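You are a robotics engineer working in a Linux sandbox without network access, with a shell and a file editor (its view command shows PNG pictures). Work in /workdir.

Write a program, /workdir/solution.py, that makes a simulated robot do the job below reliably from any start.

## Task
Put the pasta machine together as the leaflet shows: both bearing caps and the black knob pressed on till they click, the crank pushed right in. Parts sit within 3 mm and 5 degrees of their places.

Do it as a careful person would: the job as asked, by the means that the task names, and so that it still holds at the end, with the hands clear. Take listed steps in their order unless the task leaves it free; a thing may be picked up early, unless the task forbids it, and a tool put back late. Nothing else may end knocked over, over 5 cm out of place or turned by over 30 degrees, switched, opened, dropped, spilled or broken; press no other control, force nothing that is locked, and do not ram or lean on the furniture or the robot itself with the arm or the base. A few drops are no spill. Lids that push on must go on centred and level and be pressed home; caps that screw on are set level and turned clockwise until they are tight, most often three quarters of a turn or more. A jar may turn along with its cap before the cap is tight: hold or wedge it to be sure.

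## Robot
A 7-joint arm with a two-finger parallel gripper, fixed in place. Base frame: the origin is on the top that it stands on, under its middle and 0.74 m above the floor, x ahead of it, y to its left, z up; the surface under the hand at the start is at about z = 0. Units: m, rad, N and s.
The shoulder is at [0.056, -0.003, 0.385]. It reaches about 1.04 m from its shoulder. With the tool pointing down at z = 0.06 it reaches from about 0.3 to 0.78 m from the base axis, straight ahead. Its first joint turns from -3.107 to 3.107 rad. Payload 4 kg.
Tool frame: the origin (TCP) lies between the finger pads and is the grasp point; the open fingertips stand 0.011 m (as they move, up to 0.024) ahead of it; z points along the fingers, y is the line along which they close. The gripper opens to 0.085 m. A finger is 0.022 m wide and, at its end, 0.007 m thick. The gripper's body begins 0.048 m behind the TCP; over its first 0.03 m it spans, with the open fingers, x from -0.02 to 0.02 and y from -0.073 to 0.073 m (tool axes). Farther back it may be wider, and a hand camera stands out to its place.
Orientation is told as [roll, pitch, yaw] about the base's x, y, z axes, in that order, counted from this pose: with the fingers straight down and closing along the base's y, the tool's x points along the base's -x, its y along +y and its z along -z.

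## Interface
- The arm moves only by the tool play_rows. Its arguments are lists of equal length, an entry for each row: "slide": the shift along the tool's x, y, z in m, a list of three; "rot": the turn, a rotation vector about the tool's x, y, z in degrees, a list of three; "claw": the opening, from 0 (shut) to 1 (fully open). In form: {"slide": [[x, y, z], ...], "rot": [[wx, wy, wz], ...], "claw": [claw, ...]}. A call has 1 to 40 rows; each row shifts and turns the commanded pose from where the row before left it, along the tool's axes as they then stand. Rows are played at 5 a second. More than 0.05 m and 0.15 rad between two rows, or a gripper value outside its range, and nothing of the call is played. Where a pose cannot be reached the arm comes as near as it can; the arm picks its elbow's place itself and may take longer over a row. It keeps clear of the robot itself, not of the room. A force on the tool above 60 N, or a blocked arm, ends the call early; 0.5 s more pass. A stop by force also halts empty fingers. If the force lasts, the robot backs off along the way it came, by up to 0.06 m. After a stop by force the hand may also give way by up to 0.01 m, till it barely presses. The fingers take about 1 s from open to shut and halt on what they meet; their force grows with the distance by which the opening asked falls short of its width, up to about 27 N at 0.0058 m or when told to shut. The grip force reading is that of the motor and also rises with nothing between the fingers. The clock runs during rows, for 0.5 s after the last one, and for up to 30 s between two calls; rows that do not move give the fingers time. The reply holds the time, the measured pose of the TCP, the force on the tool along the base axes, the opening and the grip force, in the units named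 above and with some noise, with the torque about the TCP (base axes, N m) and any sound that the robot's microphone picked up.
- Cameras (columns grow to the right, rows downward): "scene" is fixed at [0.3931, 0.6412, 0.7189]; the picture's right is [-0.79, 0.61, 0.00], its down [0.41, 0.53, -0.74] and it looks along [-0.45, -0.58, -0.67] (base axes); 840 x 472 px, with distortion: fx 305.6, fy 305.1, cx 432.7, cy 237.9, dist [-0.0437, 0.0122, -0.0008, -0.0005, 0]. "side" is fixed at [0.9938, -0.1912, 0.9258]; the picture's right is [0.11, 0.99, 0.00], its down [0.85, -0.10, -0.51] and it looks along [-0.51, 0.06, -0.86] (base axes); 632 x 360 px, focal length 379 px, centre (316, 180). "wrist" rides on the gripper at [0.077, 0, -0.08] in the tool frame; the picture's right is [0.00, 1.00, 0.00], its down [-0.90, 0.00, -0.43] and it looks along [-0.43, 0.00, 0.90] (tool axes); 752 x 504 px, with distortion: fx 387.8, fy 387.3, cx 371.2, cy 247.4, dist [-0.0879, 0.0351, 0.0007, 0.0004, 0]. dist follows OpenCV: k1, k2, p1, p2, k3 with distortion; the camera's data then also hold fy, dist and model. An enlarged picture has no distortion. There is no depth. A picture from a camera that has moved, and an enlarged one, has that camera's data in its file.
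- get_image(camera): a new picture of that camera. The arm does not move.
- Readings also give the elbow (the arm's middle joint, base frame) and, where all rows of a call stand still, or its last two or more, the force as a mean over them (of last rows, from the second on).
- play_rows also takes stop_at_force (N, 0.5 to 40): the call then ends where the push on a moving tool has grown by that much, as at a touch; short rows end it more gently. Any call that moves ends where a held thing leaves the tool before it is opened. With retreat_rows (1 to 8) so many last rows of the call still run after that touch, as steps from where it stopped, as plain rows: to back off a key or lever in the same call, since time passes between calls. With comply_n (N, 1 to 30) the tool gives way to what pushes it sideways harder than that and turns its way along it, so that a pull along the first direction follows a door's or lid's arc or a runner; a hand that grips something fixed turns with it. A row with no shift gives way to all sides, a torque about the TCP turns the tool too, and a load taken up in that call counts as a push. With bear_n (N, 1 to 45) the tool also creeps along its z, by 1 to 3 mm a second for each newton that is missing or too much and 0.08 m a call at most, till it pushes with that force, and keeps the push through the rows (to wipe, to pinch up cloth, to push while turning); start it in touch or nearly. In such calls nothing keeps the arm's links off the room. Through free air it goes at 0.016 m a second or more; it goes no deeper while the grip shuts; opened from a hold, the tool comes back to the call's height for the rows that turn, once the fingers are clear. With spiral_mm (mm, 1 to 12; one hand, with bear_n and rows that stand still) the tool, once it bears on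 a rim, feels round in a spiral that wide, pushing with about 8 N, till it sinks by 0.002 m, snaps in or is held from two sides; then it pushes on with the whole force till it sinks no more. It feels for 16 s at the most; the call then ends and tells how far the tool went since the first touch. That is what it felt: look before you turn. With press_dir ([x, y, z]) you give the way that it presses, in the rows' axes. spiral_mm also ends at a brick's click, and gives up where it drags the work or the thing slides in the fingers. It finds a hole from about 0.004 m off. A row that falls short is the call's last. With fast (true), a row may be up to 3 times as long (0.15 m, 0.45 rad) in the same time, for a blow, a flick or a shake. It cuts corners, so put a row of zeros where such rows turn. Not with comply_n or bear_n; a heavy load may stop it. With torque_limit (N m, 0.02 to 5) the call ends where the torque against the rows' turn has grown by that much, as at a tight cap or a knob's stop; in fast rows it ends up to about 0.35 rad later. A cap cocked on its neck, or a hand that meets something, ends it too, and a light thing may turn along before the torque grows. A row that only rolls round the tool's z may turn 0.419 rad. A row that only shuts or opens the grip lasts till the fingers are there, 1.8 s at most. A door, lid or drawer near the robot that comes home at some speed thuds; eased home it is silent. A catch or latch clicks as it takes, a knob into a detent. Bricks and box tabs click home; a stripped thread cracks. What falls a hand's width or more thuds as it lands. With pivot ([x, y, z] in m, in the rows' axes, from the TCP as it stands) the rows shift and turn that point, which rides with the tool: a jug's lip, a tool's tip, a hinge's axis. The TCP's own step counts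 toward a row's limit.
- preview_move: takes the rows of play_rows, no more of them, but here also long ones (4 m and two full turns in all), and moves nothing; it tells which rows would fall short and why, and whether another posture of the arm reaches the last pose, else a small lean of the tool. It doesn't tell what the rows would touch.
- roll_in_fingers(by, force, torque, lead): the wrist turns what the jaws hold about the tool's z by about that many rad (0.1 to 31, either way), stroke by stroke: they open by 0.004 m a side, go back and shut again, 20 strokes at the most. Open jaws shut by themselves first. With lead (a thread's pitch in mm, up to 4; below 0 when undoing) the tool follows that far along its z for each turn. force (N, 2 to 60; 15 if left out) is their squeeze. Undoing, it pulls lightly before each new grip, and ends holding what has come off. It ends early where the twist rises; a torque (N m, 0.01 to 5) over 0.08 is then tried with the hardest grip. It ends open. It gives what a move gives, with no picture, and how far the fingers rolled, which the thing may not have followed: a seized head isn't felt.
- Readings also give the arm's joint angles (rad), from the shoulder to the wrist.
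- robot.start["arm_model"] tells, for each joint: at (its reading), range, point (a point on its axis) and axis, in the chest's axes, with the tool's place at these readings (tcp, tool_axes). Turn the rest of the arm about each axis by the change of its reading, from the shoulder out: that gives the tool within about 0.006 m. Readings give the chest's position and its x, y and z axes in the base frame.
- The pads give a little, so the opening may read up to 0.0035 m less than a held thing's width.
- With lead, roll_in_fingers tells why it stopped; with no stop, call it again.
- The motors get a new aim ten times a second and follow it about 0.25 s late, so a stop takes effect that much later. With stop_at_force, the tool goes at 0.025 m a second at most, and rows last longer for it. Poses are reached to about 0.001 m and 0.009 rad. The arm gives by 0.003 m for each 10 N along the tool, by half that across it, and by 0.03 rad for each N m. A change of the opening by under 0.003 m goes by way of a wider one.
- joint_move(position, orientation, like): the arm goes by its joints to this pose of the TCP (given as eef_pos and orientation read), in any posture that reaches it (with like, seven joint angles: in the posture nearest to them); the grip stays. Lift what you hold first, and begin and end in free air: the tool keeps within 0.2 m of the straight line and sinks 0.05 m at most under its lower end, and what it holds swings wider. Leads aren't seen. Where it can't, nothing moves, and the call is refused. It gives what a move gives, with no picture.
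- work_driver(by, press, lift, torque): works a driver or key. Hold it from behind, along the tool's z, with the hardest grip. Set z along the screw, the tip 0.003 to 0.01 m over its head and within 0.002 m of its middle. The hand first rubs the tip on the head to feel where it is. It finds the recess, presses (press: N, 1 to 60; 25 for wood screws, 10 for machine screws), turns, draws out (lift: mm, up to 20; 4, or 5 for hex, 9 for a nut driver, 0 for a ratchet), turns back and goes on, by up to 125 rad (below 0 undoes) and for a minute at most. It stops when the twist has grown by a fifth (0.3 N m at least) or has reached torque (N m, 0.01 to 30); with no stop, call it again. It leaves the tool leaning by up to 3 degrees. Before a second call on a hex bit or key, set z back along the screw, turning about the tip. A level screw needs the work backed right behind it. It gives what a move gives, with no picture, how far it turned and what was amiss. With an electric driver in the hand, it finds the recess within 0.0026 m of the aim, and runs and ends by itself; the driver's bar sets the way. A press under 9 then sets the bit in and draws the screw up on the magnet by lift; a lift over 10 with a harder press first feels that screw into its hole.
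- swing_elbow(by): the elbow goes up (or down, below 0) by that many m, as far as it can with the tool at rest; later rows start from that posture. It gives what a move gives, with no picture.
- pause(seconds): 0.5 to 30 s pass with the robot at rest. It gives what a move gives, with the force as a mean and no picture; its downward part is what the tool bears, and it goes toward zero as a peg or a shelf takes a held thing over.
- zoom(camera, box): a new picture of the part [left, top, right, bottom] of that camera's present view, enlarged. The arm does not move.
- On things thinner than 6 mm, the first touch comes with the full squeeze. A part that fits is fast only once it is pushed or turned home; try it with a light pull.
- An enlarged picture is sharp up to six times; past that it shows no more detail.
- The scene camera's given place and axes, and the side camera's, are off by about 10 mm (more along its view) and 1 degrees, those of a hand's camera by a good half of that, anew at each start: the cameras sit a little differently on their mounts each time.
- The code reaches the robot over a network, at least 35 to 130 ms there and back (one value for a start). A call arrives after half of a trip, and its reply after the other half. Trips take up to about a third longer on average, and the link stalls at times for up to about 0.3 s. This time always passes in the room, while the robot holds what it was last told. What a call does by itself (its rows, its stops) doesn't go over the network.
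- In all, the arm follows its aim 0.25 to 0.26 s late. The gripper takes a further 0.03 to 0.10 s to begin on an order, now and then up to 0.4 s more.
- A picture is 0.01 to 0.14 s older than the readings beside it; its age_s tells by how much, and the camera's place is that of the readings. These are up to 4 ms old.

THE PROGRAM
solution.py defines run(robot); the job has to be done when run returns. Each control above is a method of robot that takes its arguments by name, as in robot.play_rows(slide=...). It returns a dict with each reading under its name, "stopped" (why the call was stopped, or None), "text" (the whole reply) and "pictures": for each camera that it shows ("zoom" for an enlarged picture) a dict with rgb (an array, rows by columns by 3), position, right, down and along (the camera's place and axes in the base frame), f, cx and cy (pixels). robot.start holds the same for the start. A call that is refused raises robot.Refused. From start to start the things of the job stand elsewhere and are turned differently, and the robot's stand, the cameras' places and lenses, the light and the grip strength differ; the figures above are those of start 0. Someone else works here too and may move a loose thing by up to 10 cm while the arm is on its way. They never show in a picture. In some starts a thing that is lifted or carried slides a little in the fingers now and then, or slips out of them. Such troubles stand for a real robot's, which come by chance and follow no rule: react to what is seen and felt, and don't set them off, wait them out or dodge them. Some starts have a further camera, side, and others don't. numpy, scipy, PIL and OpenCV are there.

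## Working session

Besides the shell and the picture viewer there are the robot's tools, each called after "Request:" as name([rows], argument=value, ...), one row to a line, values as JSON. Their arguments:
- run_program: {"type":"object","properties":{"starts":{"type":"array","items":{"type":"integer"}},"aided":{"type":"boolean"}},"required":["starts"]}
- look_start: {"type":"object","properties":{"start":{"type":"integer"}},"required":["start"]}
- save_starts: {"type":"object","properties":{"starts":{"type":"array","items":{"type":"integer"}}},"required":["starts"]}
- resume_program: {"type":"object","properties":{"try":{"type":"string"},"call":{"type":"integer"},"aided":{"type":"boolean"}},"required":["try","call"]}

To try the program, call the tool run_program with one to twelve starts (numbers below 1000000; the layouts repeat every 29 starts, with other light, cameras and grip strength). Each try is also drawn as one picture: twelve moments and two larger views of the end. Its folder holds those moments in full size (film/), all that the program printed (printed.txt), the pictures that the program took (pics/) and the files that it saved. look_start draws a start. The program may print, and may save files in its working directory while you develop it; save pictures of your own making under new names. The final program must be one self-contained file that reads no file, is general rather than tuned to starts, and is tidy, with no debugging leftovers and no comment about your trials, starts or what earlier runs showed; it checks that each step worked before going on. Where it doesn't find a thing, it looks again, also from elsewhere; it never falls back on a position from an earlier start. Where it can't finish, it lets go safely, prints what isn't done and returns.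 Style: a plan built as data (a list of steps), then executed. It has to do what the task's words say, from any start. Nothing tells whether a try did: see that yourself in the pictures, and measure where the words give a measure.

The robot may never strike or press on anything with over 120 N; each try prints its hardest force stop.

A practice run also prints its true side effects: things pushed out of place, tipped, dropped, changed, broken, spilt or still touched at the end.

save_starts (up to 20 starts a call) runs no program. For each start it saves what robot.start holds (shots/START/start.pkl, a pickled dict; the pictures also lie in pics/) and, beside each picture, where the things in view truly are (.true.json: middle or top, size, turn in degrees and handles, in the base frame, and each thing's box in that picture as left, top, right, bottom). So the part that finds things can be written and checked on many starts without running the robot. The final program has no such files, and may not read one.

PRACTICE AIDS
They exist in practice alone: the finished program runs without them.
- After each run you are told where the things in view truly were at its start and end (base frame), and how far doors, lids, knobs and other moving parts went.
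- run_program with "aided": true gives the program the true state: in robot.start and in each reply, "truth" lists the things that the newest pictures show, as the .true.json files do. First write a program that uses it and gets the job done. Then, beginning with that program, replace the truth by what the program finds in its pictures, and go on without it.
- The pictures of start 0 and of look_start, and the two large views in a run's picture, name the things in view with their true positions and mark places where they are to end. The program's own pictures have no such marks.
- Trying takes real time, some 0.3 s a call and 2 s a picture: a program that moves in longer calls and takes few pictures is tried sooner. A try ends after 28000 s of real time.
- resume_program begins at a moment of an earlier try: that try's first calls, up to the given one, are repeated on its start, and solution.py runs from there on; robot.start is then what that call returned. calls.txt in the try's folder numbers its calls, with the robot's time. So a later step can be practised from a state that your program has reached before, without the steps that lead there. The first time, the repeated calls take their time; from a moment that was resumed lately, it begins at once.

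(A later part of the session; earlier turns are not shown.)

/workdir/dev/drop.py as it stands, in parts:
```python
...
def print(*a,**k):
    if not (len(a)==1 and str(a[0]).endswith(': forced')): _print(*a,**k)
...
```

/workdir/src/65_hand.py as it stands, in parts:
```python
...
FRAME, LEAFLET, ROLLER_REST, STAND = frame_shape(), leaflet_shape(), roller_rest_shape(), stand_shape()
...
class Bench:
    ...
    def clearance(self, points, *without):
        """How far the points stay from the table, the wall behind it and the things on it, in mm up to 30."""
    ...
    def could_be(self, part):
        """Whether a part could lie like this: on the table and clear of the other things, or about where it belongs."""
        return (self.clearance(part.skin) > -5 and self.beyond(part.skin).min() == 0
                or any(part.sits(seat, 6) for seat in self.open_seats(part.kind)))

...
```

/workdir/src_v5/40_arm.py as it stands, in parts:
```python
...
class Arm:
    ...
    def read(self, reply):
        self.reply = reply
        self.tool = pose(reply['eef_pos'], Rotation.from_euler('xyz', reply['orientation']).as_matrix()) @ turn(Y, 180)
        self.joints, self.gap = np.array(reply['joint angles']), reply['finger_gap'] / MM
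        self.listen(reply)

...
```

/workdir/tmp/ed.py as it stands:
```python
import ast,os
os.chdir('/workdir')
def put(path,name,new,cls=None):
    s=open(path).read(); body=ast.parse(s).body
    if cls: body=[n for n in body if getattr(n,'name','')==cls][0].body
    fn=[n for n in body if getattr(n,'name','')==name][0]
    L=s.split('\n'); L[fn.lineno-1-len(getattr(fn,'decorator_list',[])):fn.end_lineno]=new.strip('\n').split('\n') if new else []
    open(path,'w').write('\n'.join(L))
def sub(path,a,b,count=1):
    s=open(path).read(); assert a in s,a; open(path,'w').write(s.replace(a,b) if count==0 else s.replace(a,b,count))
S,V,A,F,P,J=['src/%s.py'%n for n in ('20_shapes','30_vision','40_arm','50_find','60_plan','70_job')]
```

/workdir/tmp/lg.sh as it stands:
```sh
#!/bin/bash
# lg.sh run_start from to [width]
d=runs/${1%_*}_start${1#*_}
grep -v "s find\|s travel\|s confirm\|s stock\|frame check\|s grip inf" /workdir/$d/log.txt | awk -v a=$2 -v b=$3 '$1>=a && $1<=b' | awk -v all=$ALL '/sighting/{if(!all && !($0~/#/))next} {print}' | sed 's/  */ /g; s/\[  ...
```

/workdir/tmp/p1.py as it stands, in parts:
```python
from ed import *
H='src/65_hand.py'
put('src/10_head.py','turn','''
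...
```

```bash
cd /workdir && cat > tmp/e.py <<'E'
from ed import *
H='src/65_hand.py'
sub(H,"return (self.clearance(part.skin) > -5 and","return (self.clearance(part.skin, ROLLER_REST) > -5 and")
E
PYTHONPATH=tmp:$PYTHONPATH python3 tmp/e.py; tmp/lg.sh 041_504 310 460 190 | grep -v "s local" | head -50; echo; tmp/lg.sh 041_500 591 704 170 | grep -v "s local" | head -50
```

```text
 311 599s sighting bearing cap<[471.59 -11.94 7.18] [0.46 88.09 46.05]> 193.12 0.88 5.18 #56 #57
 327 655s sighting bearing cap<[471.59 -12.18 7.71] [-65.12 89.91 -19.32]> 317.24 0.88 5.23 #58 #59
 327 655s grip 6.55 8.25 <[-15.83 0. 38.83] [180. -45. 0.]> [0.28 1.34 0. 1.09 0.36 1.44 0.33] [-0.27 0.82 0. 2.41 -0.48 -0.87 -0.06]
 331 682s look bearing cap<[471.38 -12.17 7.7] [-63.23 89.91 -17.39]> #60 0.98 [[-0.22 0.01 -0.01] [0. -0. 0.04]]
 336 687s look bearing cap<[471.28 -12.31 7.72] [-63.26 89.9 -17.35]> #61 0.88 [[-0.12 -0.12 0.02] [-0. -0.01 0.07]]
 339 692s closed 54.10 27.70 [0.8, -0.7, 0.7] [[-0.05 -0.13 0.31] [0.09 0.15 -0.03]] [0.29 1.34 0.01 1.09 0.35 1.43 0.34]
 341 693s held bearing cap<[471.37 -12.79 13.7] [-0.18 82.81 45.71]> #62 0.96 [[-1.15 -0.15 1.22] [0.06 7.15 -0.04]] 54.10 [0.5, 0.5, -0.1]
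 348 706s held bearing cap<[493.85 -239.36 128.73] [-0.15 0.15 -45.14]> #63 0.98 [[-0.07 0.01 0.02] [0. 0.04 0.01]] 54.10 [0.0, -0.6, 0.1]
 350 707s held bearing cap<[494.14 -239.69 118.76] [-0.16 0.11 -45.09]> #64 0.97 [[0.07 -0.04 0.02] [0.03 0.04 -0.04]] 54.10 [0.3, -0.3, 0.0]
 353 710s held bearing cap<[493.88 -239.62 111.29] [-0.16 0.12 -45.03]> #65 0.95 [[0. 0.07 -0.04] [0.03 -0.01 -0.05]] 54.10 [0.5, 0.4, 0.0]
 353 710s entered 13.50 [[-0.31 -0.39 10.41] [-0.16 0.11 -0.05]] 
 356 712s held bearing cap<[494.29 -239.64 105.66] [-0.2 -0.24 -45.1]> #66 0.98 [[0.02 -0.11 -0.08] [-0.01 -0.04 0.03]] 54.10 [-0.4, 0.4, 1.8]
 356 712s down [[-0.01 -0.11 4.78] [-0.2 -0.25 -0.12]] stopped in row 5: TOUCH [-0.39 0.72 -0.09 2.33 -0.61 -0.62 0.17]
 358 714s held bearing cap<[494.67 -239.54 105.71] [-0.22 -0.1 -45.1]> #67 0.97 [[0.05 -0.06 -0.06] [-0.02 -0.03 -0.01]] 54.10 [-0.9, -1.3, 1.5]
 358 714s down [[0.19 0.23 4.83] [-0.22 -0.1 -0.12]] stopped in row 5: TOUCH [-0.39 0.72 -0.09 2.33 -0.61 -0.61 0.17]
 360 717s held bearing cap<[494.32 -240. 105.83] [0.17 -0.15 -45.24]> #68 0.97 [[0.09 -0.02 -0.06] [-0.05 -0.06 0.03]] 54.10 [0.9, 0.1, 1.3]
 360 717s down [[0.27 -0.35 4.96] [0.17 -0.16 -0.26]] stopped in row 9: TOUCH [-0.39 0.72 -0.1 2.33 -0.59 -0.62 0.16]
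 361 718s open 62.10 [0.4, -0.9, -0.1] 
 371 738s press [[1.1 0.22 -4.52] [-0.17 0.01 0.14]] [-1.4, 0.0, 4.8] stopped in row 30: TOUCH
 375 747s press [[0.67 0.08 -4.32] [-0. 0.29 0.14]] [-0.9, -0.1, 3.2] stopped in row 31: TOUCH
 376 748s TROUBLE it does not sit in its place 
 403 801s sighting bearing cap<[491.55 -236.46 105.22] [-0.15 23.07 -44.98]> 177.22 0.67 0.47 #69 #70
 417 861s sighting bearing cap<[491.53 -236.39 105.02] [0.01 23.39 -44.86]> 227.98 0.75 0.44 #71 #72
 417 861s grip 0.16 7.72 <[0. 0. 41.26] [180. 0. 0.]> [-0.56 1.04 0. 1.1 -0.09 1.4 -0.19] [-0.5 0.76 0. 1.67 -0. 0.71 -0.28]
 420 894s look bearing cap<[491.91 -236.71 104.99] [0.01 23.39 -45.04]> #73 0.70 [[0.36 -0.34 -0.03] [0. -0. -0.19]]
 424 897s look bearing cap<[491.83 -236.16 104.95] [0. 23.38 -44.56]> #74 0.84 [[-0.03 0.6 -0.04] [-0. 0. 0.48]]
 427 902s closed 54.00 27.50 [-2.1, -2.7, -0.4] [[0.39 0.32 -0.26] [-0.2 -0.11 0.2]] [-0.55 1.04 0.02 1.1 -0.1 1.41 -0.18]
 427 902s draw out [0.02 -0.28 0.96] 45
 429 906s held bearing cap<[492.95 -248.85 148.59] [-0.08 23.71 -44.79]> #75 1.00 [[-0.29 0.07 -0.93] [-0.06 -0.21 0.21]] 54.00 [-1.2, 0.5, -0.3]
 433 911s held bearing cap<[494.13 -239.55 127.31] [-0.26 0.22 -45.05]> #76 0.96 [[0.13 0.23 0.1] [-0. -0. 0.03]] 54.00 [0.6, -0.7, 0.1]
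 435 912s held bearing cap<[494.73 -239.13 117.67] [-0.31 0.23 -45.02]> #77 0.98 [[-0.08 0.03 0.05] [-0.05 -0.02 -0.03]] 54.00 [-0.5, -0.8, 0.3]
 442 918s held bearing cap<[494.19 -239.31 110.65] [0.22 0.27 -45.08]> #78 0.98 [[-0.03 -0.04 0.02] [0.02 -0.04 0.06]] 54.00 [0.0, 0.3, -0.3]
 442 918s entered 13.50 [[-0.31 0.06 9.77] [0.22 0.26 -0.1]] 
 445 922s held bearing cap<[494.95 -239.83 102.85] [0.17 0.27 -45.18]> #79 0.94 [[0.13 0.02 0.] [-0.05 0. 0.1]] 54.00 [-0.5, -0.1, 1.9]
 445 922s down [[0.6 0.22 1.97] [0.17 0.26 -0.19]] stopped in row 6: TOUCH [-0.49 0.76 0.02 1.66 -0.03 0.72 -0.25]
 446 923s open 62.10 [-0.2, 0.3, -0.5] 
 451 927s HEARD ['heard: snap']
 451 934s press [[-0.25 1.28 0.38] [-0.11 0.18 -0.49]] [-3.4, -0.2, 3.6] heard: snap | stopped in row 35: TOUCH
 459 944s seated bearing cap<[494.33 -239.38 101.18] [0.09 -0.52 134.95]> #80 #81 0.87 [[0.17 -0.1 0.3] [0.09 -0.51 -0.07]]
 459 944s STEP right bearing cap on till it clicks
 459 944s grip 1.80 11.95 <[0. 0. 37.08] [180. 0. 0.]> [-0.19 1.01 0. 1.54 0. 0.59 1.31] [-0.37 0.56 0. 2.21 -0. 0.37 -0.42]

 592 984s HEARD ['heard: thud']
 592 985s forced
 614 1024s sighting crank<[401.74 -89.2 15.22] [-8.21 -2.92 147.58]> 106.00 0.32 -0.19 #114 #115
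 629 1080s sighting crank<[401.94 -88.77 12.95] [-11.48 -5.86 148.26]> 122.50 0.30 -1.12 #116 #117
 646 1140s sighting crank<[401.85 -90.71 15.93] [-15.67 -6.53 147.43]> 45.50 0.26 -2.02 #118 #119
 661 1196s sighting crank<[401.85 -88.46 13.67] [-11.15 -5.31 148.3]> 128.50 0.32 -0.94 #120 #121
 661 1196s grip 1.62 6.60 <[35. -0. 19.01] [180. 0. 180.]> [-0. 0.94 0. 1.89 -0.26 0.36 -0.54] [-0.28 0.59 0. 2.4 -0. 0.15 -0.44]
 661 1196s righting crank<[401.85 -88.46 13.67] [-11.15 -5.31 148.3]> 933 9.18 6.07 <[102.51 55.1 22.17] [-149.62 8.65 5.04]> 21 2.57 <[-62.71 -36.97 5.28] [-2.4 -4.8 0.]
 664 1230s look crank<[401.86 -88.1 13.66] [-11.16 -5.31 148.53]> #122 0.67 [[0.01 0.07 -0.] [0.01 0. 0.23]]
 669 1237s look crank<[402.13 -88.5 13.61] [-11.16 -5.32 148.47]> #123 0.84 [[0.26 -0.32 -0.04] [0. 0.01 -0.06]]
 673 1242s closed 21.40 24.40 [-0.3, 0.0, -0.7] [[0.25 -0.15 -0.] [-0.18 -0.1 0.16]] [-0.04 0.96 -0.11 2.47 1.98 0.44 0.57]
 675 1243s held crank<[402.33 -88.55 23.47] [-11.16 -5.36 148.4]> #124 0.81 [[-0.28 -0.03 -0.09] [0. -0.05 0.09]] 21.40 [-0.5, 0.2, -1.0]
 675 1243s grip 1.62 6.60 <[35. -0. 19.01] [180. 0. 180.]> [-0. 0.94 0. 1.89 -0.26 0.36 -0.54] [-0.28 0.59 0. 2.4 -0. 0.15 -0.44]
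 680 1258s held crank<[511.57 2.5 24.22] [-1.56 -4.6 135.17]> #125 0.93 [[-0.18 0.2 0.47] [0.98 0.1 0.15]] 21.40 [-0.3, -0.9, -1.0]
 682 1261s aside True <[511.78 3.09 5.31] [-2.4 -4.8 135.25]> <[511.33 2.45 3.8] [-2.39 -5.07 135.12]> 
 683 1262s open 31.10 [0.4, -1.0, 0.7] 
 684 1263s grip 1.62 6.60 <[35. -0. 19.01] [180. 0. 180.]> [-0. 0.94 0. 1.89 -0.26 0.36 -0.54] [-0.28 0.59 0. 2.4 -0. 0.15 -0.44]
 689 1275s look crank<[511.43 2.83 5.29] [-2.4 -4.8 135.2]> #126 0.65 [[-0.34 -0.2 -0.03] [-0.01 -0. -0.05]]
 694 1279s look crank<[510.99 2.56 5.29] [-2.39 -4.8 134.92]> #127 0.64 [[-0.35 0.07 0.01] [-0.01 0.01 -0.28]]
 697 1284s closed 10.10 24.60 [0.1, -0.1, -1.1] [[-0.55 -0.08 -0.21] [-0.21 -0.01 0.05]] [-0.01 0.94 -0.01 1.89 -0.23 0.36 -0.57]
 699 1284s held crank<[511.21 2.77 16.03] [-2.42 -4.66 134.76]> #128 0.62 [[-0.33 -0.12 -0.04] [0.05 0.03 0.16]] 10.10 [0.5, -0.3, -0.9]
 704 1291s held crank<[334.07 -81.45 94.34] [-0.13 0.04 138.64]> #129 0.70 [[-0.01 0.02 -0.] [-0.01 -0. 0.14]] 10.10 [0.1, 0.1, -1.7]
```

```bash
cd /workdir && awk '$1>=585 && $1<=704' runs/041_start500/log.txt | grep -v "sighting\|s find\|s grip\|s held\|s look" | sed 's/  */ /g' | cut -c1-170 | head -50
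```

```text
 585 971s closed 9.70 24.60 [-0.6, 0.9, -1.0] [[ 0.03 0.18 -0.07] [-0.24 0.09 -0.21]] [-1.05 0.94 -0.18 2.48 -0.78 -0.24 1.47]
 587 972s confirm 0.76 [[-0.03 0.15 0.06] [-0.04 0.03 0.23]] 0.76 [[0.16 0.07 0.07] [-0.4 0.69 0.45]]
 587 972s travel 0.09 0.15 [-1.03 0.9 -0.15 2.48 -0.78 -0.2 1.48] [-0.23 0.44 0. 2.46 0.01 0.24 -0.5 ]
 592 984s HEARD ['heard: thud']
 592 985s forced
 593 988s travel 0.30 0.57 [-0.21 0.02 0.02 2.22 0. 0.9 -0.48] [ 0. -0.22 0. 1.6 0. 1.32 -0. ]
 595 991s frame check 0.81 (0.96 0.11)
 595 991s travel 0.57 0.45 [-0. -0.22 0. 1.59 -0. 1.33 0.01] [-0.54 0.33 0. 1.4 0. 0.98 -0. ]
 598 995s travel 0.45 0.45 [-0.54 0.33 0.01 1.4 -0.01 0.98 0.01] [-0.27 -0.08 0. 1.82 0. 1.23 -0. ]
 600 998s stock gap knob<[ 675.25 -141.45 0. ] [ 0. 0. 22.72]> astray crank<[334.41 -80.1 92.86] [ -0.09 -0.17 138.85]> crank<[400.8 -88.76 5.1 ] [ -2.4 -4.8 147.14]>
 600 998s travel 0.45 0.25 [-0.26 -0.08 0.01 1.82 -0. 1.23 0.01] [-0.92 0.04 0. 2.47 -0.3 0.62 -1.5 ]
 603 1006s travel 0.25 0.22 [-0.88 0.04 0.04 2.47 -0.3 0.62 -1.49] [-0.76 0.49 0. 1.95 -0.21 0.92 -0.54]
 605 1011s travel 0.22 0.25 [-0.74 0.49 0.02 1.94 -0.22 0.92 -0.53] [-0.31 0.14 0. 2.35 0. 0.48 -0. ]
 608 1014s travel 0.25 0.23 [-0.32 0.15 -0.01 2.35 0.01 0.48 -0.01] [-0.31 0.52 0. 1.84 0. 0.97 0. ]
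 610 1017s travel 0.23 0.22 [-0.32 0.51 0. 1.84 -0. 0.96 0.01] [0.14 0.49 0. 1.95 0.21 0.92 0.54]
 612 1020s travel 0.22 0.25 [ 0.13 0.5 -0.01 1.94 0.21 0.92 0.55] [0.3 0.04 0. 2.47 0.3 0.62 1.5 ]
 614 1024s travel 0.25 0.21 [ 0.24 0.04 -0.06 2.47 0.31 0.62 1.5 ] [-0.33 0.29 0. 2.33 0.11 0.59 -2.43]
 616 1054s travel 0.21 0.20 [-0.33 0.29 0.01 2.33 0.11 0.59 -2.43] [-0.46 0.35 0. 2.24 0. 0.55 -0.98]
 618 1061s travel 0.20 0.21 [-0.46 0.34 0.01 2.24 -0.01 0.56 -0.97] [-0.31 0.24 0. 2.42 0. 0.31 -0. ]
 620 1065s travel 0.21 0.19 [-0.34 0.24 -0.03 2.41 0.02 0.31 -0.02] [-0.31 0.56 0. 1.9 0. 0.85 0. ]
 622 1068s travel 0.21 0.18 [-0.33 0.56 -0.02 1.91 0.01 0.85 -0.01] [0.06 0.52 0. 2.09 0.27 0.74 0.55]
 626 1072s travel 0.15 0.14 [0.07 0.6 0.01 2.11 0.29 0.64 0.51] [-0.35 0.53 0. 2.34 -0.18 0.34 2.57]
 629 1080s travel 0.21 0.23 [-0.39 0.53 -0.04 2.35 -0.11 0.33 2.5 ] [-0.49 0.41 0. 2.04 -0.26 0.63 -1.86]
 632 1115s travel 0.23 0.22 [-0.52 0.41 -0.03 2.04 -0.24 0.62 -1.87] [-0.52 0.79 0. 1.33 -0.2 1.21 -0.73]
 635 1121s travel 0.22 0.24 [-0.52 0.79 0. 1.33 -0.21 1.21 -0.73] [-0.2 0.29 0. 2.27 0. 0.15 -0. ]
 638 1126s travel 0.24 0.23 [-0.22 0.29 -0.02 2.27 0.06 0.14 -0.06] [-0.2 0.87 0. 1.12 0. 1.33 0. ]
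 641 1132s travel 0.23 0.22 [-0.2 0.86 0.01 1.13 -0.01 1.32 0.01] [0.11 0.79 0. 1.33 0.2 1.21 0.73]
 643 1135s travel 0.22 0.23 [ 0.09 0.79 -0.03 1.33 0.23 1.21 0.72] [0.09 0.41 0. 2.04 0.26 0.63 1.86]
 646 1140s travel 0.23 0.21 [ 0.04 0.41 -0.05 2.04 0.29 0.63 1.83] [-0.33 0.29 0. 2.33 0.11 0.59 -2.43]
 648 1171s travel 0.21 0.20 [-0.32 0.29 0.02 2.33 0.11 0.59 -2.42] [-0.46 0.35 0. 2.24 0. 0.55 -0.98]
 650 1176s travel 0.20 0.21 [-0.46 0.35 0.02 2.24 -0.01 0.56 -0.96] [-0.31 0.24 0. 2.42 0. 0.31 -0. ]
 652 1180s travel 0.21 0.19 [-0.32 0.24 -0.01 2.42 0.02 0.31 -0.02] [-0.31 0.56 0. 1.9 0. 0.85 -0. ]
 654 1183s travel 0.21 0.18 [-0.32 0.56 -0.01 1.9 0. 0.85 -0. ] [0.06 0.52 0. 2.09 0.27 0.74 0.55]
 658 1188s travel 0.15 0.14 [0.06 0.61 0.01 2.11 0.3 0.64 0.52] [-0.35 0.53 0. 2.34 -0.18 0.34 2.57]
 661 1196s righting crank<[401.85 -88.46 13.67] [-11.15 -5.31 148.3 ]> 933 9.18 6.07 <[102.51 55.1 22.17] [-149.62 8.65 5.04]> 21 2.57 <[-62.71 -36.97 5.28] [-2.4 -4.8 0.
 661 1196s travel 0.14 0.13 [-0.39 0.53 -0.05 2.34 -0.1 0.34 2.49] [0.12 0.58 0. 2.46 0.94 0.38 1.58]
 665 1232s travel 0.13 0.09 [ 0.11 0.59 -0.02 2.46 0.95 0.39 1.57] [0.08 0.74 0. 2.49 1.45 0.32 1.09]
 673 1242s closed 21.40 24.40 [-0.3, 0.0, -0.7] [[ 0.25 -0.15 -0. ] [-0.18 -0.1 0.16]] [-0.04 0.96 -0.11 2.47 1.98 0.44 0.57]
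 675 1243s confirm 0.81 [[-0.28 -0.03 -0.09] [ 0. -0.05 0.09]] 0.79 [[-0.49 0.03 0.25] [ 0.83 -1.52 0.38]]
 675 1243s travel 0.15 0.07 [-0.02 0.92 -0.08 2.48 1.93 0.41 0.62] [0.36 0.92 0. 1.86 0.41 0.79 1.72]
 680 1258s confirm 0.90 [[0.04 0.09 0.09] [0.03 0.1 0.14]] 0.93 [[-0.18 0.2 0.47] [0.98 0.1 0.15]]
 682 1261s aside True <[511.78 3.09 5.31] [ -2.4 -4.8 135.25]> <[511.33 2.45 3.8 ] [ -2.39 -5.07 135.12]> 
 683 1262s open 31.10 [0.4, -1.0, 0.7] 
 684 1263s travel 0.07 0.13 [ 0.34 0.97 -0.04 1.85 0.45 0.76 1.67] [-0.02 0.71 0. 1.88 -0.16 0.58 -0.63]
 690 1276s travel 0.13 0.07 [ 0. 0.71 0.03 1.88 -0.19 0.59 -0.6 ] [-0.01 0.84 0. 1.9 -0.21 0.45 -0.59]
 697 1284s closed 10.10 24.60 [0.1, -0.1, -1.1] [[-0.55 -0.08 -0.21] [-0.21 -0.01 0.05]] [-0.01 0.94 -0.01 1.89 -0.23 0.36 -0.57]
 699 1284s confirm 0.62 [[-0.33 -0.12 -0.04] [0.05 0.03 0.16]] 0.58 [[-1.58 -0.01 0.3 ] [-1.93 5.47 -0.21]]
 699 1284s travel 0.12 0.15 [-0.01 0.91 -0.01 1.89 -0.22 0.38 -0.57] [-0.22 0.44 0. 2.46 0.01 0.24 -0.51]
 704 1291s confirm 0.70 [[-0.01 0.02 -0. ] [-0.01 -0. 0.14]] 0.77 [[-0.1 -0.13 1.04] [-1.61 1.58 0.4 ]]
 704 1291s confirm 0.89 [[ 0.23 0.06 -0. ] [0. 0. 0.05]] 0.86 [[ 0.22 -0.01 -0.03] [0.01 0.02 0.1 ]]
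```

```bash
cd /workdir && grep "s local\|frame check\|s frame\|forced\|STEP\|s press\|STOPPED" runs/041_start500/log.txt | awk '$1>=225 && $1<=483' | sed 's/  */ /g' | cut -c1-150
```

```text
 234 349s local [[-0.02 -0.06 -0.06] [-0. 0. 0.]] 0.79
 234 349s STEP left bearing cap on till it clicks
 250 371s local [[ 0.09 -0.21 -0.02] [-0. -0. 0.01]] 0.87
 272 397s press [[ 0.91 -0.8 0.24] [-0.01 -0.39 0.24]] [-1.3, 0.7, 3.4] heard: snap | stopped in row 34: TOUCH
 280 408s local [[ 0.15 0.12 -0.01] [ 0. -0. 0.02]] 0.90
 280 408s STEP right bearing cap on till it clicks
 296 428s forced
 299 433s frame check 0.87 (0.62 0.06)
 355 571s local [[0.37 0.54 0.02] [-0. -0. -0.1]] 0.94
 375 599s press [[-0.31 -0.82 0.27] [-0.12 -0.1 -0.17]] [-0.7, -0.3, 4.9] heard: snap | stopped in row 29: TOUCH
 383 610s local [[0.09 0.43 0.01] [0. 0. 0.08]] 0.86
 383 610s STEP hopper onto the pins of the caps
 403 639s forced
 407 644s frame check 0.76 (0.37 0.17)
 465 805s local [[ 1.47 5.59 -0.09] [-0.03 0.05 3.59]] 0.83
 483 826s local [[ 0.47 -0.02 0. ] [ 0. -0. 0.04]] 0.84
 483 826s STEP lid onto the hopper
```

```bash
cd /workdir && awk '$1>=403 && $1<=470' runs/041_start500/log.txt | grep -v "s find\|s travel" | awk '/sighting/{if(!($0~/#/))next} {print}' | sed 's/  */ /g' | cut -c1-200; grep -n "def draw_out" -A20 src/65_hand.py
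```

```text
 403 639s forced
 407 644s frame check 0.76 (0.37 0.17)
 412 650s stock hopper lid<[324.47 30.62 0. ] [ 0. 0. 129.29]> noodle attachment<[191.98 21.06 0. ] [ 0. 0. 131.23]> gap knob<[ 675.25 -141.45 0. ] [ 0. 0. 22.72]> crank<[ 226.99 -191.12 5.1 ] [ -2.4 
 432 692s sighting hopper<[ 437.09 -178.93 119.46] [ 0.1 3.91 137.07]> 876.46 0.83 -1.00 #78 #79
 446 750s sighting hopper<[ 437.16 -178.91 119.36] [ 0.13 3.91 137.04]> 1171.94 0.82 -0.90 #80 #81
 446 750s grip 1.30 30.00 <[ 0.36 -0. 49.07] [180. -5. 180.]> [-0.4 0.53 0. 2.09 0.15 0.37 -0.49] [-0.42 0.57 0. 2.03 0.07 0.46 -0.42]
 448 785s look hopper<[ 437.01 -179.03 119.32] [ 0.13 3.9 136.99]> #82 0.95 [[-0.14 -0.12 -0.04] [ 0. 0.01 -0.05]]
 454 790s look hopper<[ 436.92 -179.13 119.25] [ 0.15 3.89 136.98]> #83 0.94 [[-0.09 -0.09 -0.07] [-0.01 0.02 -0.01]]
 459 797s closed 53.70 24.60 [-0.8, -0.2, 1.8] [[ 0.39 -0.07 -0.36] [-0.14 0.1 0.4 ]] [-0.38 0.53 0.04 2.09 0.1 0.37 -0.45]
 459 797s draw out [-0.48 -0.58 0.66] 45
 461 802s confirm 0.96 [[ 0.09 -0.23 -0.01] [0.28 0.59 0.84]] 0.96 [[ 0.1 -0.23 -0.01] [0.3 0.77 0.85]]
 461 802s held hopper<[ 414.68 -206.41 148.08] [ -0.26 4.49 136.17]> #84 0.96 [[ 0.09 -0.23 -0.01] [0.28 0.59 0.84]] 53.70 [-0.7, -0.2, -0.4]
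 465 805s confirm 0.92 [[0.02 0.11 0.11] [-0.12 0.23 0. ]] 0.92 [[0.01 0.11 0.12] [-0.14 0.26 0. ]]
 465 805s held hopper<[ 435.07 -180.66 137.63] [ 0.18 0.37 135.11]> #85 0.92 [[0.02 0.11 0.11] [-0.12 0.23 0. ]] 53.70 [0.6, -0.2, -0.9]
 465 805s confirm 0.42 [[-0.18 0.42 -0. ] [0. 0. 0.44]] 0.83 [[ 1.47 5.59 -0.09] [-0.03 0.05 3.59]]
 465 805s local [[ 1.47 5.59 -0.09] [-0.03 0.05 3.59]] 0.83
 467 807s confirm 0.90 [[-0.01 -0.03 0.09] [ 0.22 0.09 -0.02]] 0.90 [[-0.02 -0.03 0.11] [ 0.24 0.11 -0.02]]
 467 807s held hopper<[ 429.55 -184.02 128.84] [ -0.27 0.11 138.77]> #86 0.90 [[-0.01 -0.03 0.09] [ 0.22 0.09 -0.02]] 53.70 [-0.2, -0.5, -0.9]
286:    def draw_out(self, distance):
287-        """Draws the held part out of where it lies: upward if that way is clear, else along the roomiest line."""
288-        def crowding(way):
289-            rooms = np.array([self.room(pose(way * far * MM) @ start) for far in steps])
290-            tight, touching = np.maximum(np.minimum(steps / 3, 4) - rooms, 0), np.maximum(-rooms, 0)
291-            return np.sum(tight + 3 * touching) + 2 * (1 - way[Z])
292-        start, steps = self.aim, distance * np.array([0.15, 0.3, 0.5, 0.75, 1])
293-        ways = [UP] if crowding(UP) < 3 else sorted([UP, *directions(120)[:56]], key=crowding)
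294-        for way in ways[:4]:
295-            note('draw out', way, distance)
296-            if not self.feel(pose(way * distance * MM) @ start, 5, 16):
297-                return
298-            self.play(straight(self.aim, start, 4))
299-        self.put_down()
300-        raise Trouble('it is stuck')
301-
302-    def put_down(self):
303-        """Lowers the held part onto whatever is under it and lets go."""
304-        height = self.load.skin[:, Z].min()
305-        self.feel(pose(-UP * (height + 3 * MM)) @ self.aim, 4, 6)
306-        self.bench.lose(self.load)
```

```bash
cd /workdir && python3 - <<'E'
import glob,re,numpy as np
for f in sorted(glob.glob('runs/0[34]*/log.txt')):
    L=open(f).read().split('\n'); last=''
    for i,l in enumerate(L):
        if ' look ' in l: last=re.sub(r' +',' ',re.search(r'look (.*?>)',l)[1])
        if 'draw out' in l:
            nxt=[x for x in L[i:] if 's local' in x][:1]
            print(f[5:-8],l.split()[0],last,re.sub(r' +',' ',l.split('draw out')[1][:22]),'|',re.sub(r' +',' ',nxt[0].split('local')[1][:48]) if nxt else '')
E
```

```text
030_start100 183 scraper<[ 439.96 -166.7 76.27] [179.8 0.06 -45.08]>  [0.13 0. 0.99] 45 F | 
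030_start101 545 hopper lid<[ 494.16 -111.99 44.13] [-177.53 -13.4 142.55]>  [0.48 0.18 0.86] 45 F |  [[ 0.11 -0.02 0. ] [-0. -0. -0.05]] 0.97
030_start102 102 crumb tray<[ 445.88 -168.49 13.15] [ 5.95 -0.04 -43.49]>  [0. 0. 1.] 45 False [ |  [[-0.17 -0.09 0. ] [0. 0. 0.04]] 0.86
030_start102 209 scraper<[ 584.95 -168.48 8.03] [-91.34 -0.01 -46.14]>  [-0.37 -0.07 0.93] 4 |  [[-0.09 -0.41 -0.15] [-0.05 -0.02 -0.09]] 0.94
030_start102 271 scraper<[410.37 -19.14 7.76] [90.06 -0.08 45.2 ]>  [0. 0. 1.] 45 False [ |  [[-0.09 -0.41 -0.15] [-0.05 -0.02 -0.09]] 0.94
031_start102 104 crumb tray<[ 439.72 -175.23 13.24] [ 5.27 -0.05 -43.61]>  [0. 0. 1.] 45 False [ |  [[-0.14 0.1 0.01] [-0. 0. 0.04]] 0.80
031_start102 211 scraper<[ 593.19 -154.54 8.14] [ 91.61 0.09 -44.44]>  [-0.37 -0.07 0.93] 4 |  [[ 0.27 -0.25 -0.11] [-0.06 -0.04 -0.07]] 0.90
031_start102 449 bearing cap<[476.8 -22.7 7.76] [-153.79 89.75 108.86]>  [0. 0. 1.] 45 False [ |  [[ 0.16 -0.4 -0.07] [-0.08 -0.05 -0. ]] 0.92
031_start103 709 noodle attachment<[392.44 -4.99 23.69] [77.02 0.13 41.04]>  [-0.12 0.44 0.89] 4 |  [[ 0.29 0.32 -0. ] [ 0. 0. -0.07]] 0.92
033_start230 565 noodle attachment<[ 479.31 -135.2 54.9 ] [ 19.11 -0.1 135.04]>  [0. 0. 1.] 45 False [ |  [[ 0.03 0.18 -0. ] [ 0. 0. -0.02]] 0.82
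034_start238 427 noodle attachment<[191.91 157.63 -0.31] [ -0.03 -0.1 167.08]>  [ 0.48 -0.74 0.47] 4 |  [[-0.28 0.17 0.03] [0. 0.01 0.1 ]] 0.88
034_start267 517 noodle attachment<[191.99 157.33 -0.31] [ 0.03 -0.07 167.03]>  [ 0.48 -0.74 0.47] 4 |  [[ 0.03 0.46 -0.1 ] [ 0.02 0.01 -0.04]] 0.91
034_start267 569 noodle attachment<[234.44 135.07 0.12] [ 0.52 -0.09 -167.73]>  [-0.22 -0.43 0.88] 4 |  [[ 0.03 0.46 -0.1 ] [ 0.02 0.01 -0.04]] 0.91
034_start296 381 noodle attachment<[191.78 157.51 -0.16] [ -0.01 -0.14 166.97]>  [ 0.48 -0.74 0.47] 4 |  [[-0.09 0.41 0.05] [ 0.02 -0.01 -0.01]] 0.96
034_start296 472 noodle attachment<[435.27 243.46 54.93] [ 19.12 -0.11 179.92]>  [0. 0. 1.] 45 False [ |  [[ 0.22 0.78 -0. ] [ 0. 0. -0.08]] 0.96
035_start318 494 noodle attachment<[ 515.13 -100.09 54.85] [ 19.39 0.07 135.2 ]>  [0. 0. 1.] 45 |  [[0.06 0.35 0. ] [0.01 0.03 0.03]] 0.92
035_start325 564 noodle attachment<[192. 157.71 -0.22] [ -0.02 -0.08 167.15]>  [ 0.48 -0.74 0.47] 4 | 
037_start325 12 noodle attachment<[434.3 244.38 39.78] [ 0.13 -0.07 -4.96]>  [-0.16 0.15 0.97] 4 |  [[ 0.05 0.22 -0. ] [-0. 0. -0.05]] 0.81
041_start500 459 hopper<[ 436.92 -179.13 119.25] [ 0.15 3.89 136.98]>  [-0.48 -0.58 0.66] 4 |  [[ 1.47 5.59 -0.09] [-0.03 0.05 3.59]] 0.83
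041_start502 657 noodle attachment<[533.39 -91.82 55.62] [-179.81 -4.05 -67.89]>  [0.2 0.27 0.94] 45 |  [[ 0.3 -0.02 0. ] [-0. 0. 0.07]] 0.95
041_start502 717 noodle attachment<[347.69 -60.03 55.58] [179.05 -3.7 24.86]>  [0.18 0.56 0.81] 45 |  [[ 0.3 -0.02 0. ] [-0. 0. 0.07]] 0.95
041_start502 796 noodle attachment<[507.15 -97.36 61.41] [ 91.2 21.73 -33.28]>  [0. 0. 1.] 45 |  [[ 0.3 -0.02 0. ] [-0. 0. 0.07]] 0.95
041_start502 859 noodle attachment<[390.42 -6.91 23.62] [ -89.13 0.12 -139.54]>  [-0.12 0.44 0.89] 4 |  [[ 0.3 -0.02 0. ] [-0. 0. 0.07]] 0.95
041_start502 981 noodle attachment<[424.02 2.76 50.51] [179.79 -0.18 48.11]>  [0. 0. 1.] 45 |  [[ 0.3 -0.02 0. ] [-0. 0. 0.07]] 0.95
041_start503 149 scraper<[ 578.4 -246.75 40.6 ] [ 2.06 -26.28 130.36]>  [0. 0. 1.] 45 |  [[ 0.84 0.03 -0.14] [-0.03 0.01 -0.03]] 0.93
041_start504 427 bearing cap<[ 491.83 -236.16 104.95] [ 0. 23.38 -44.56]>  [ 0.02 -0.28 0.96] 4 |  [[ 0.02 -0.21 -0.01] [-0. -0. -0.02]] 0.90
041_start506 232 scraper<[ 569.8 -252.84 40.82] [ 4.19 -26.57 125.67]>  [0. 0. 1.] 45 |  [[-0.27 -0.07 0. ] [-0. -0. -0.04]] 0.92
041_start506 362 steel roller<[ 623.91 -254.74 12.08] [ 0.49 -0.2 83.12]>  [-0.37 0.53 0.76] 4 |  [[ 0.03 -0.03 0. ] [-0. -0. -0.03]] 0.93
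041_start506 822 noodle attachment<[ 479.14 -134.75 54.62] [ 19.06 -0.13 135.05]>  [0. 0. 1.] 45 |  [[ 0.15 0.44 -0. ] [ 0. 0. -0.01]] 0.92
```

```bash
cd /workdir; ls; wc -l src/* solution.py; cat build.sh; grep -n "def draw_out" -A40 src/65_hand.py
```

```text
__pycache__
build.py
build.sh
dev
log.txt
pics
runs
shots
solution.py
src
src_v1
src_v2
src_v3
src_v4
src_v5
start0
state_0.pkl
tmp
   105 src/10_head.py
   242 src/20_shapes.py
   189 src/30_vision.py
   188 src/40_arm.py
   133 src/50_find.py
   181 src/55_hunt.py
   107 src/60_plan.py
   314 src/65_hand.py
   607 src/70_job.py
  2052 solution.py
  4118 total
#!/bin/bash
python3 /workdir/build.py "$@"
286:    def draw_out(self, distance):
287-        """Draws the held part out of where it lies: upward if that way is clear, else along the roomiest line."""
288-        def crowding(way):
289-            rooms = np.array([self.room(pose(way * far * MM) @ start) for far in steps])
290-            tight, touching = np.maximum(np.minimum(steps / 3, 4) - rooms, 0), np.maximum(-rooms, 0)
291-            return np.sum(tight + 3 * touching) + 2 * (1 - way[Z])
292-        start, steps = self.aim, distance * np.array([0.15, 0.3, 0.5, 0.75, 1])
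293-        ways = [UP] if crowding(UP) < 3 else sorted([UP, *directions(120)[:56]], key=crowding)
294-        for way in ways[:4]:
295-            note('draw out', way, distance)
296-            if not self.feel(pose(way * distance * MM) @ start, 5, 16):
297-                return
298-            self.play(straight(self.aim, start, 4))
299-        self.put_down()
300-        raise Trouble('it is stuck')
301-
302-    def put_down(self):
303-        """Lowers the held part onto whatever is under it and lets go."""
304-        height = self.load.skin[:, Z].min()
305-        self.feel(pose(-UP * (height + 3 * MM)) @ self.aim, 4, 6)
306-        self.bench.lose(self.load)
307-        self.let_go(12, 40)
308-
309-    def let_go(self, slack, distance=20):
310-        """Opens the fingers a little and draws them off."""
311-        self.fingers(self.width + slack)
312-        note('open', self.gap, self.reply['contact_force'], self.reply['text'])
313-        self.held = None
314-        self.shift_by(-distance * self.aim[:3, Z], 7)
```

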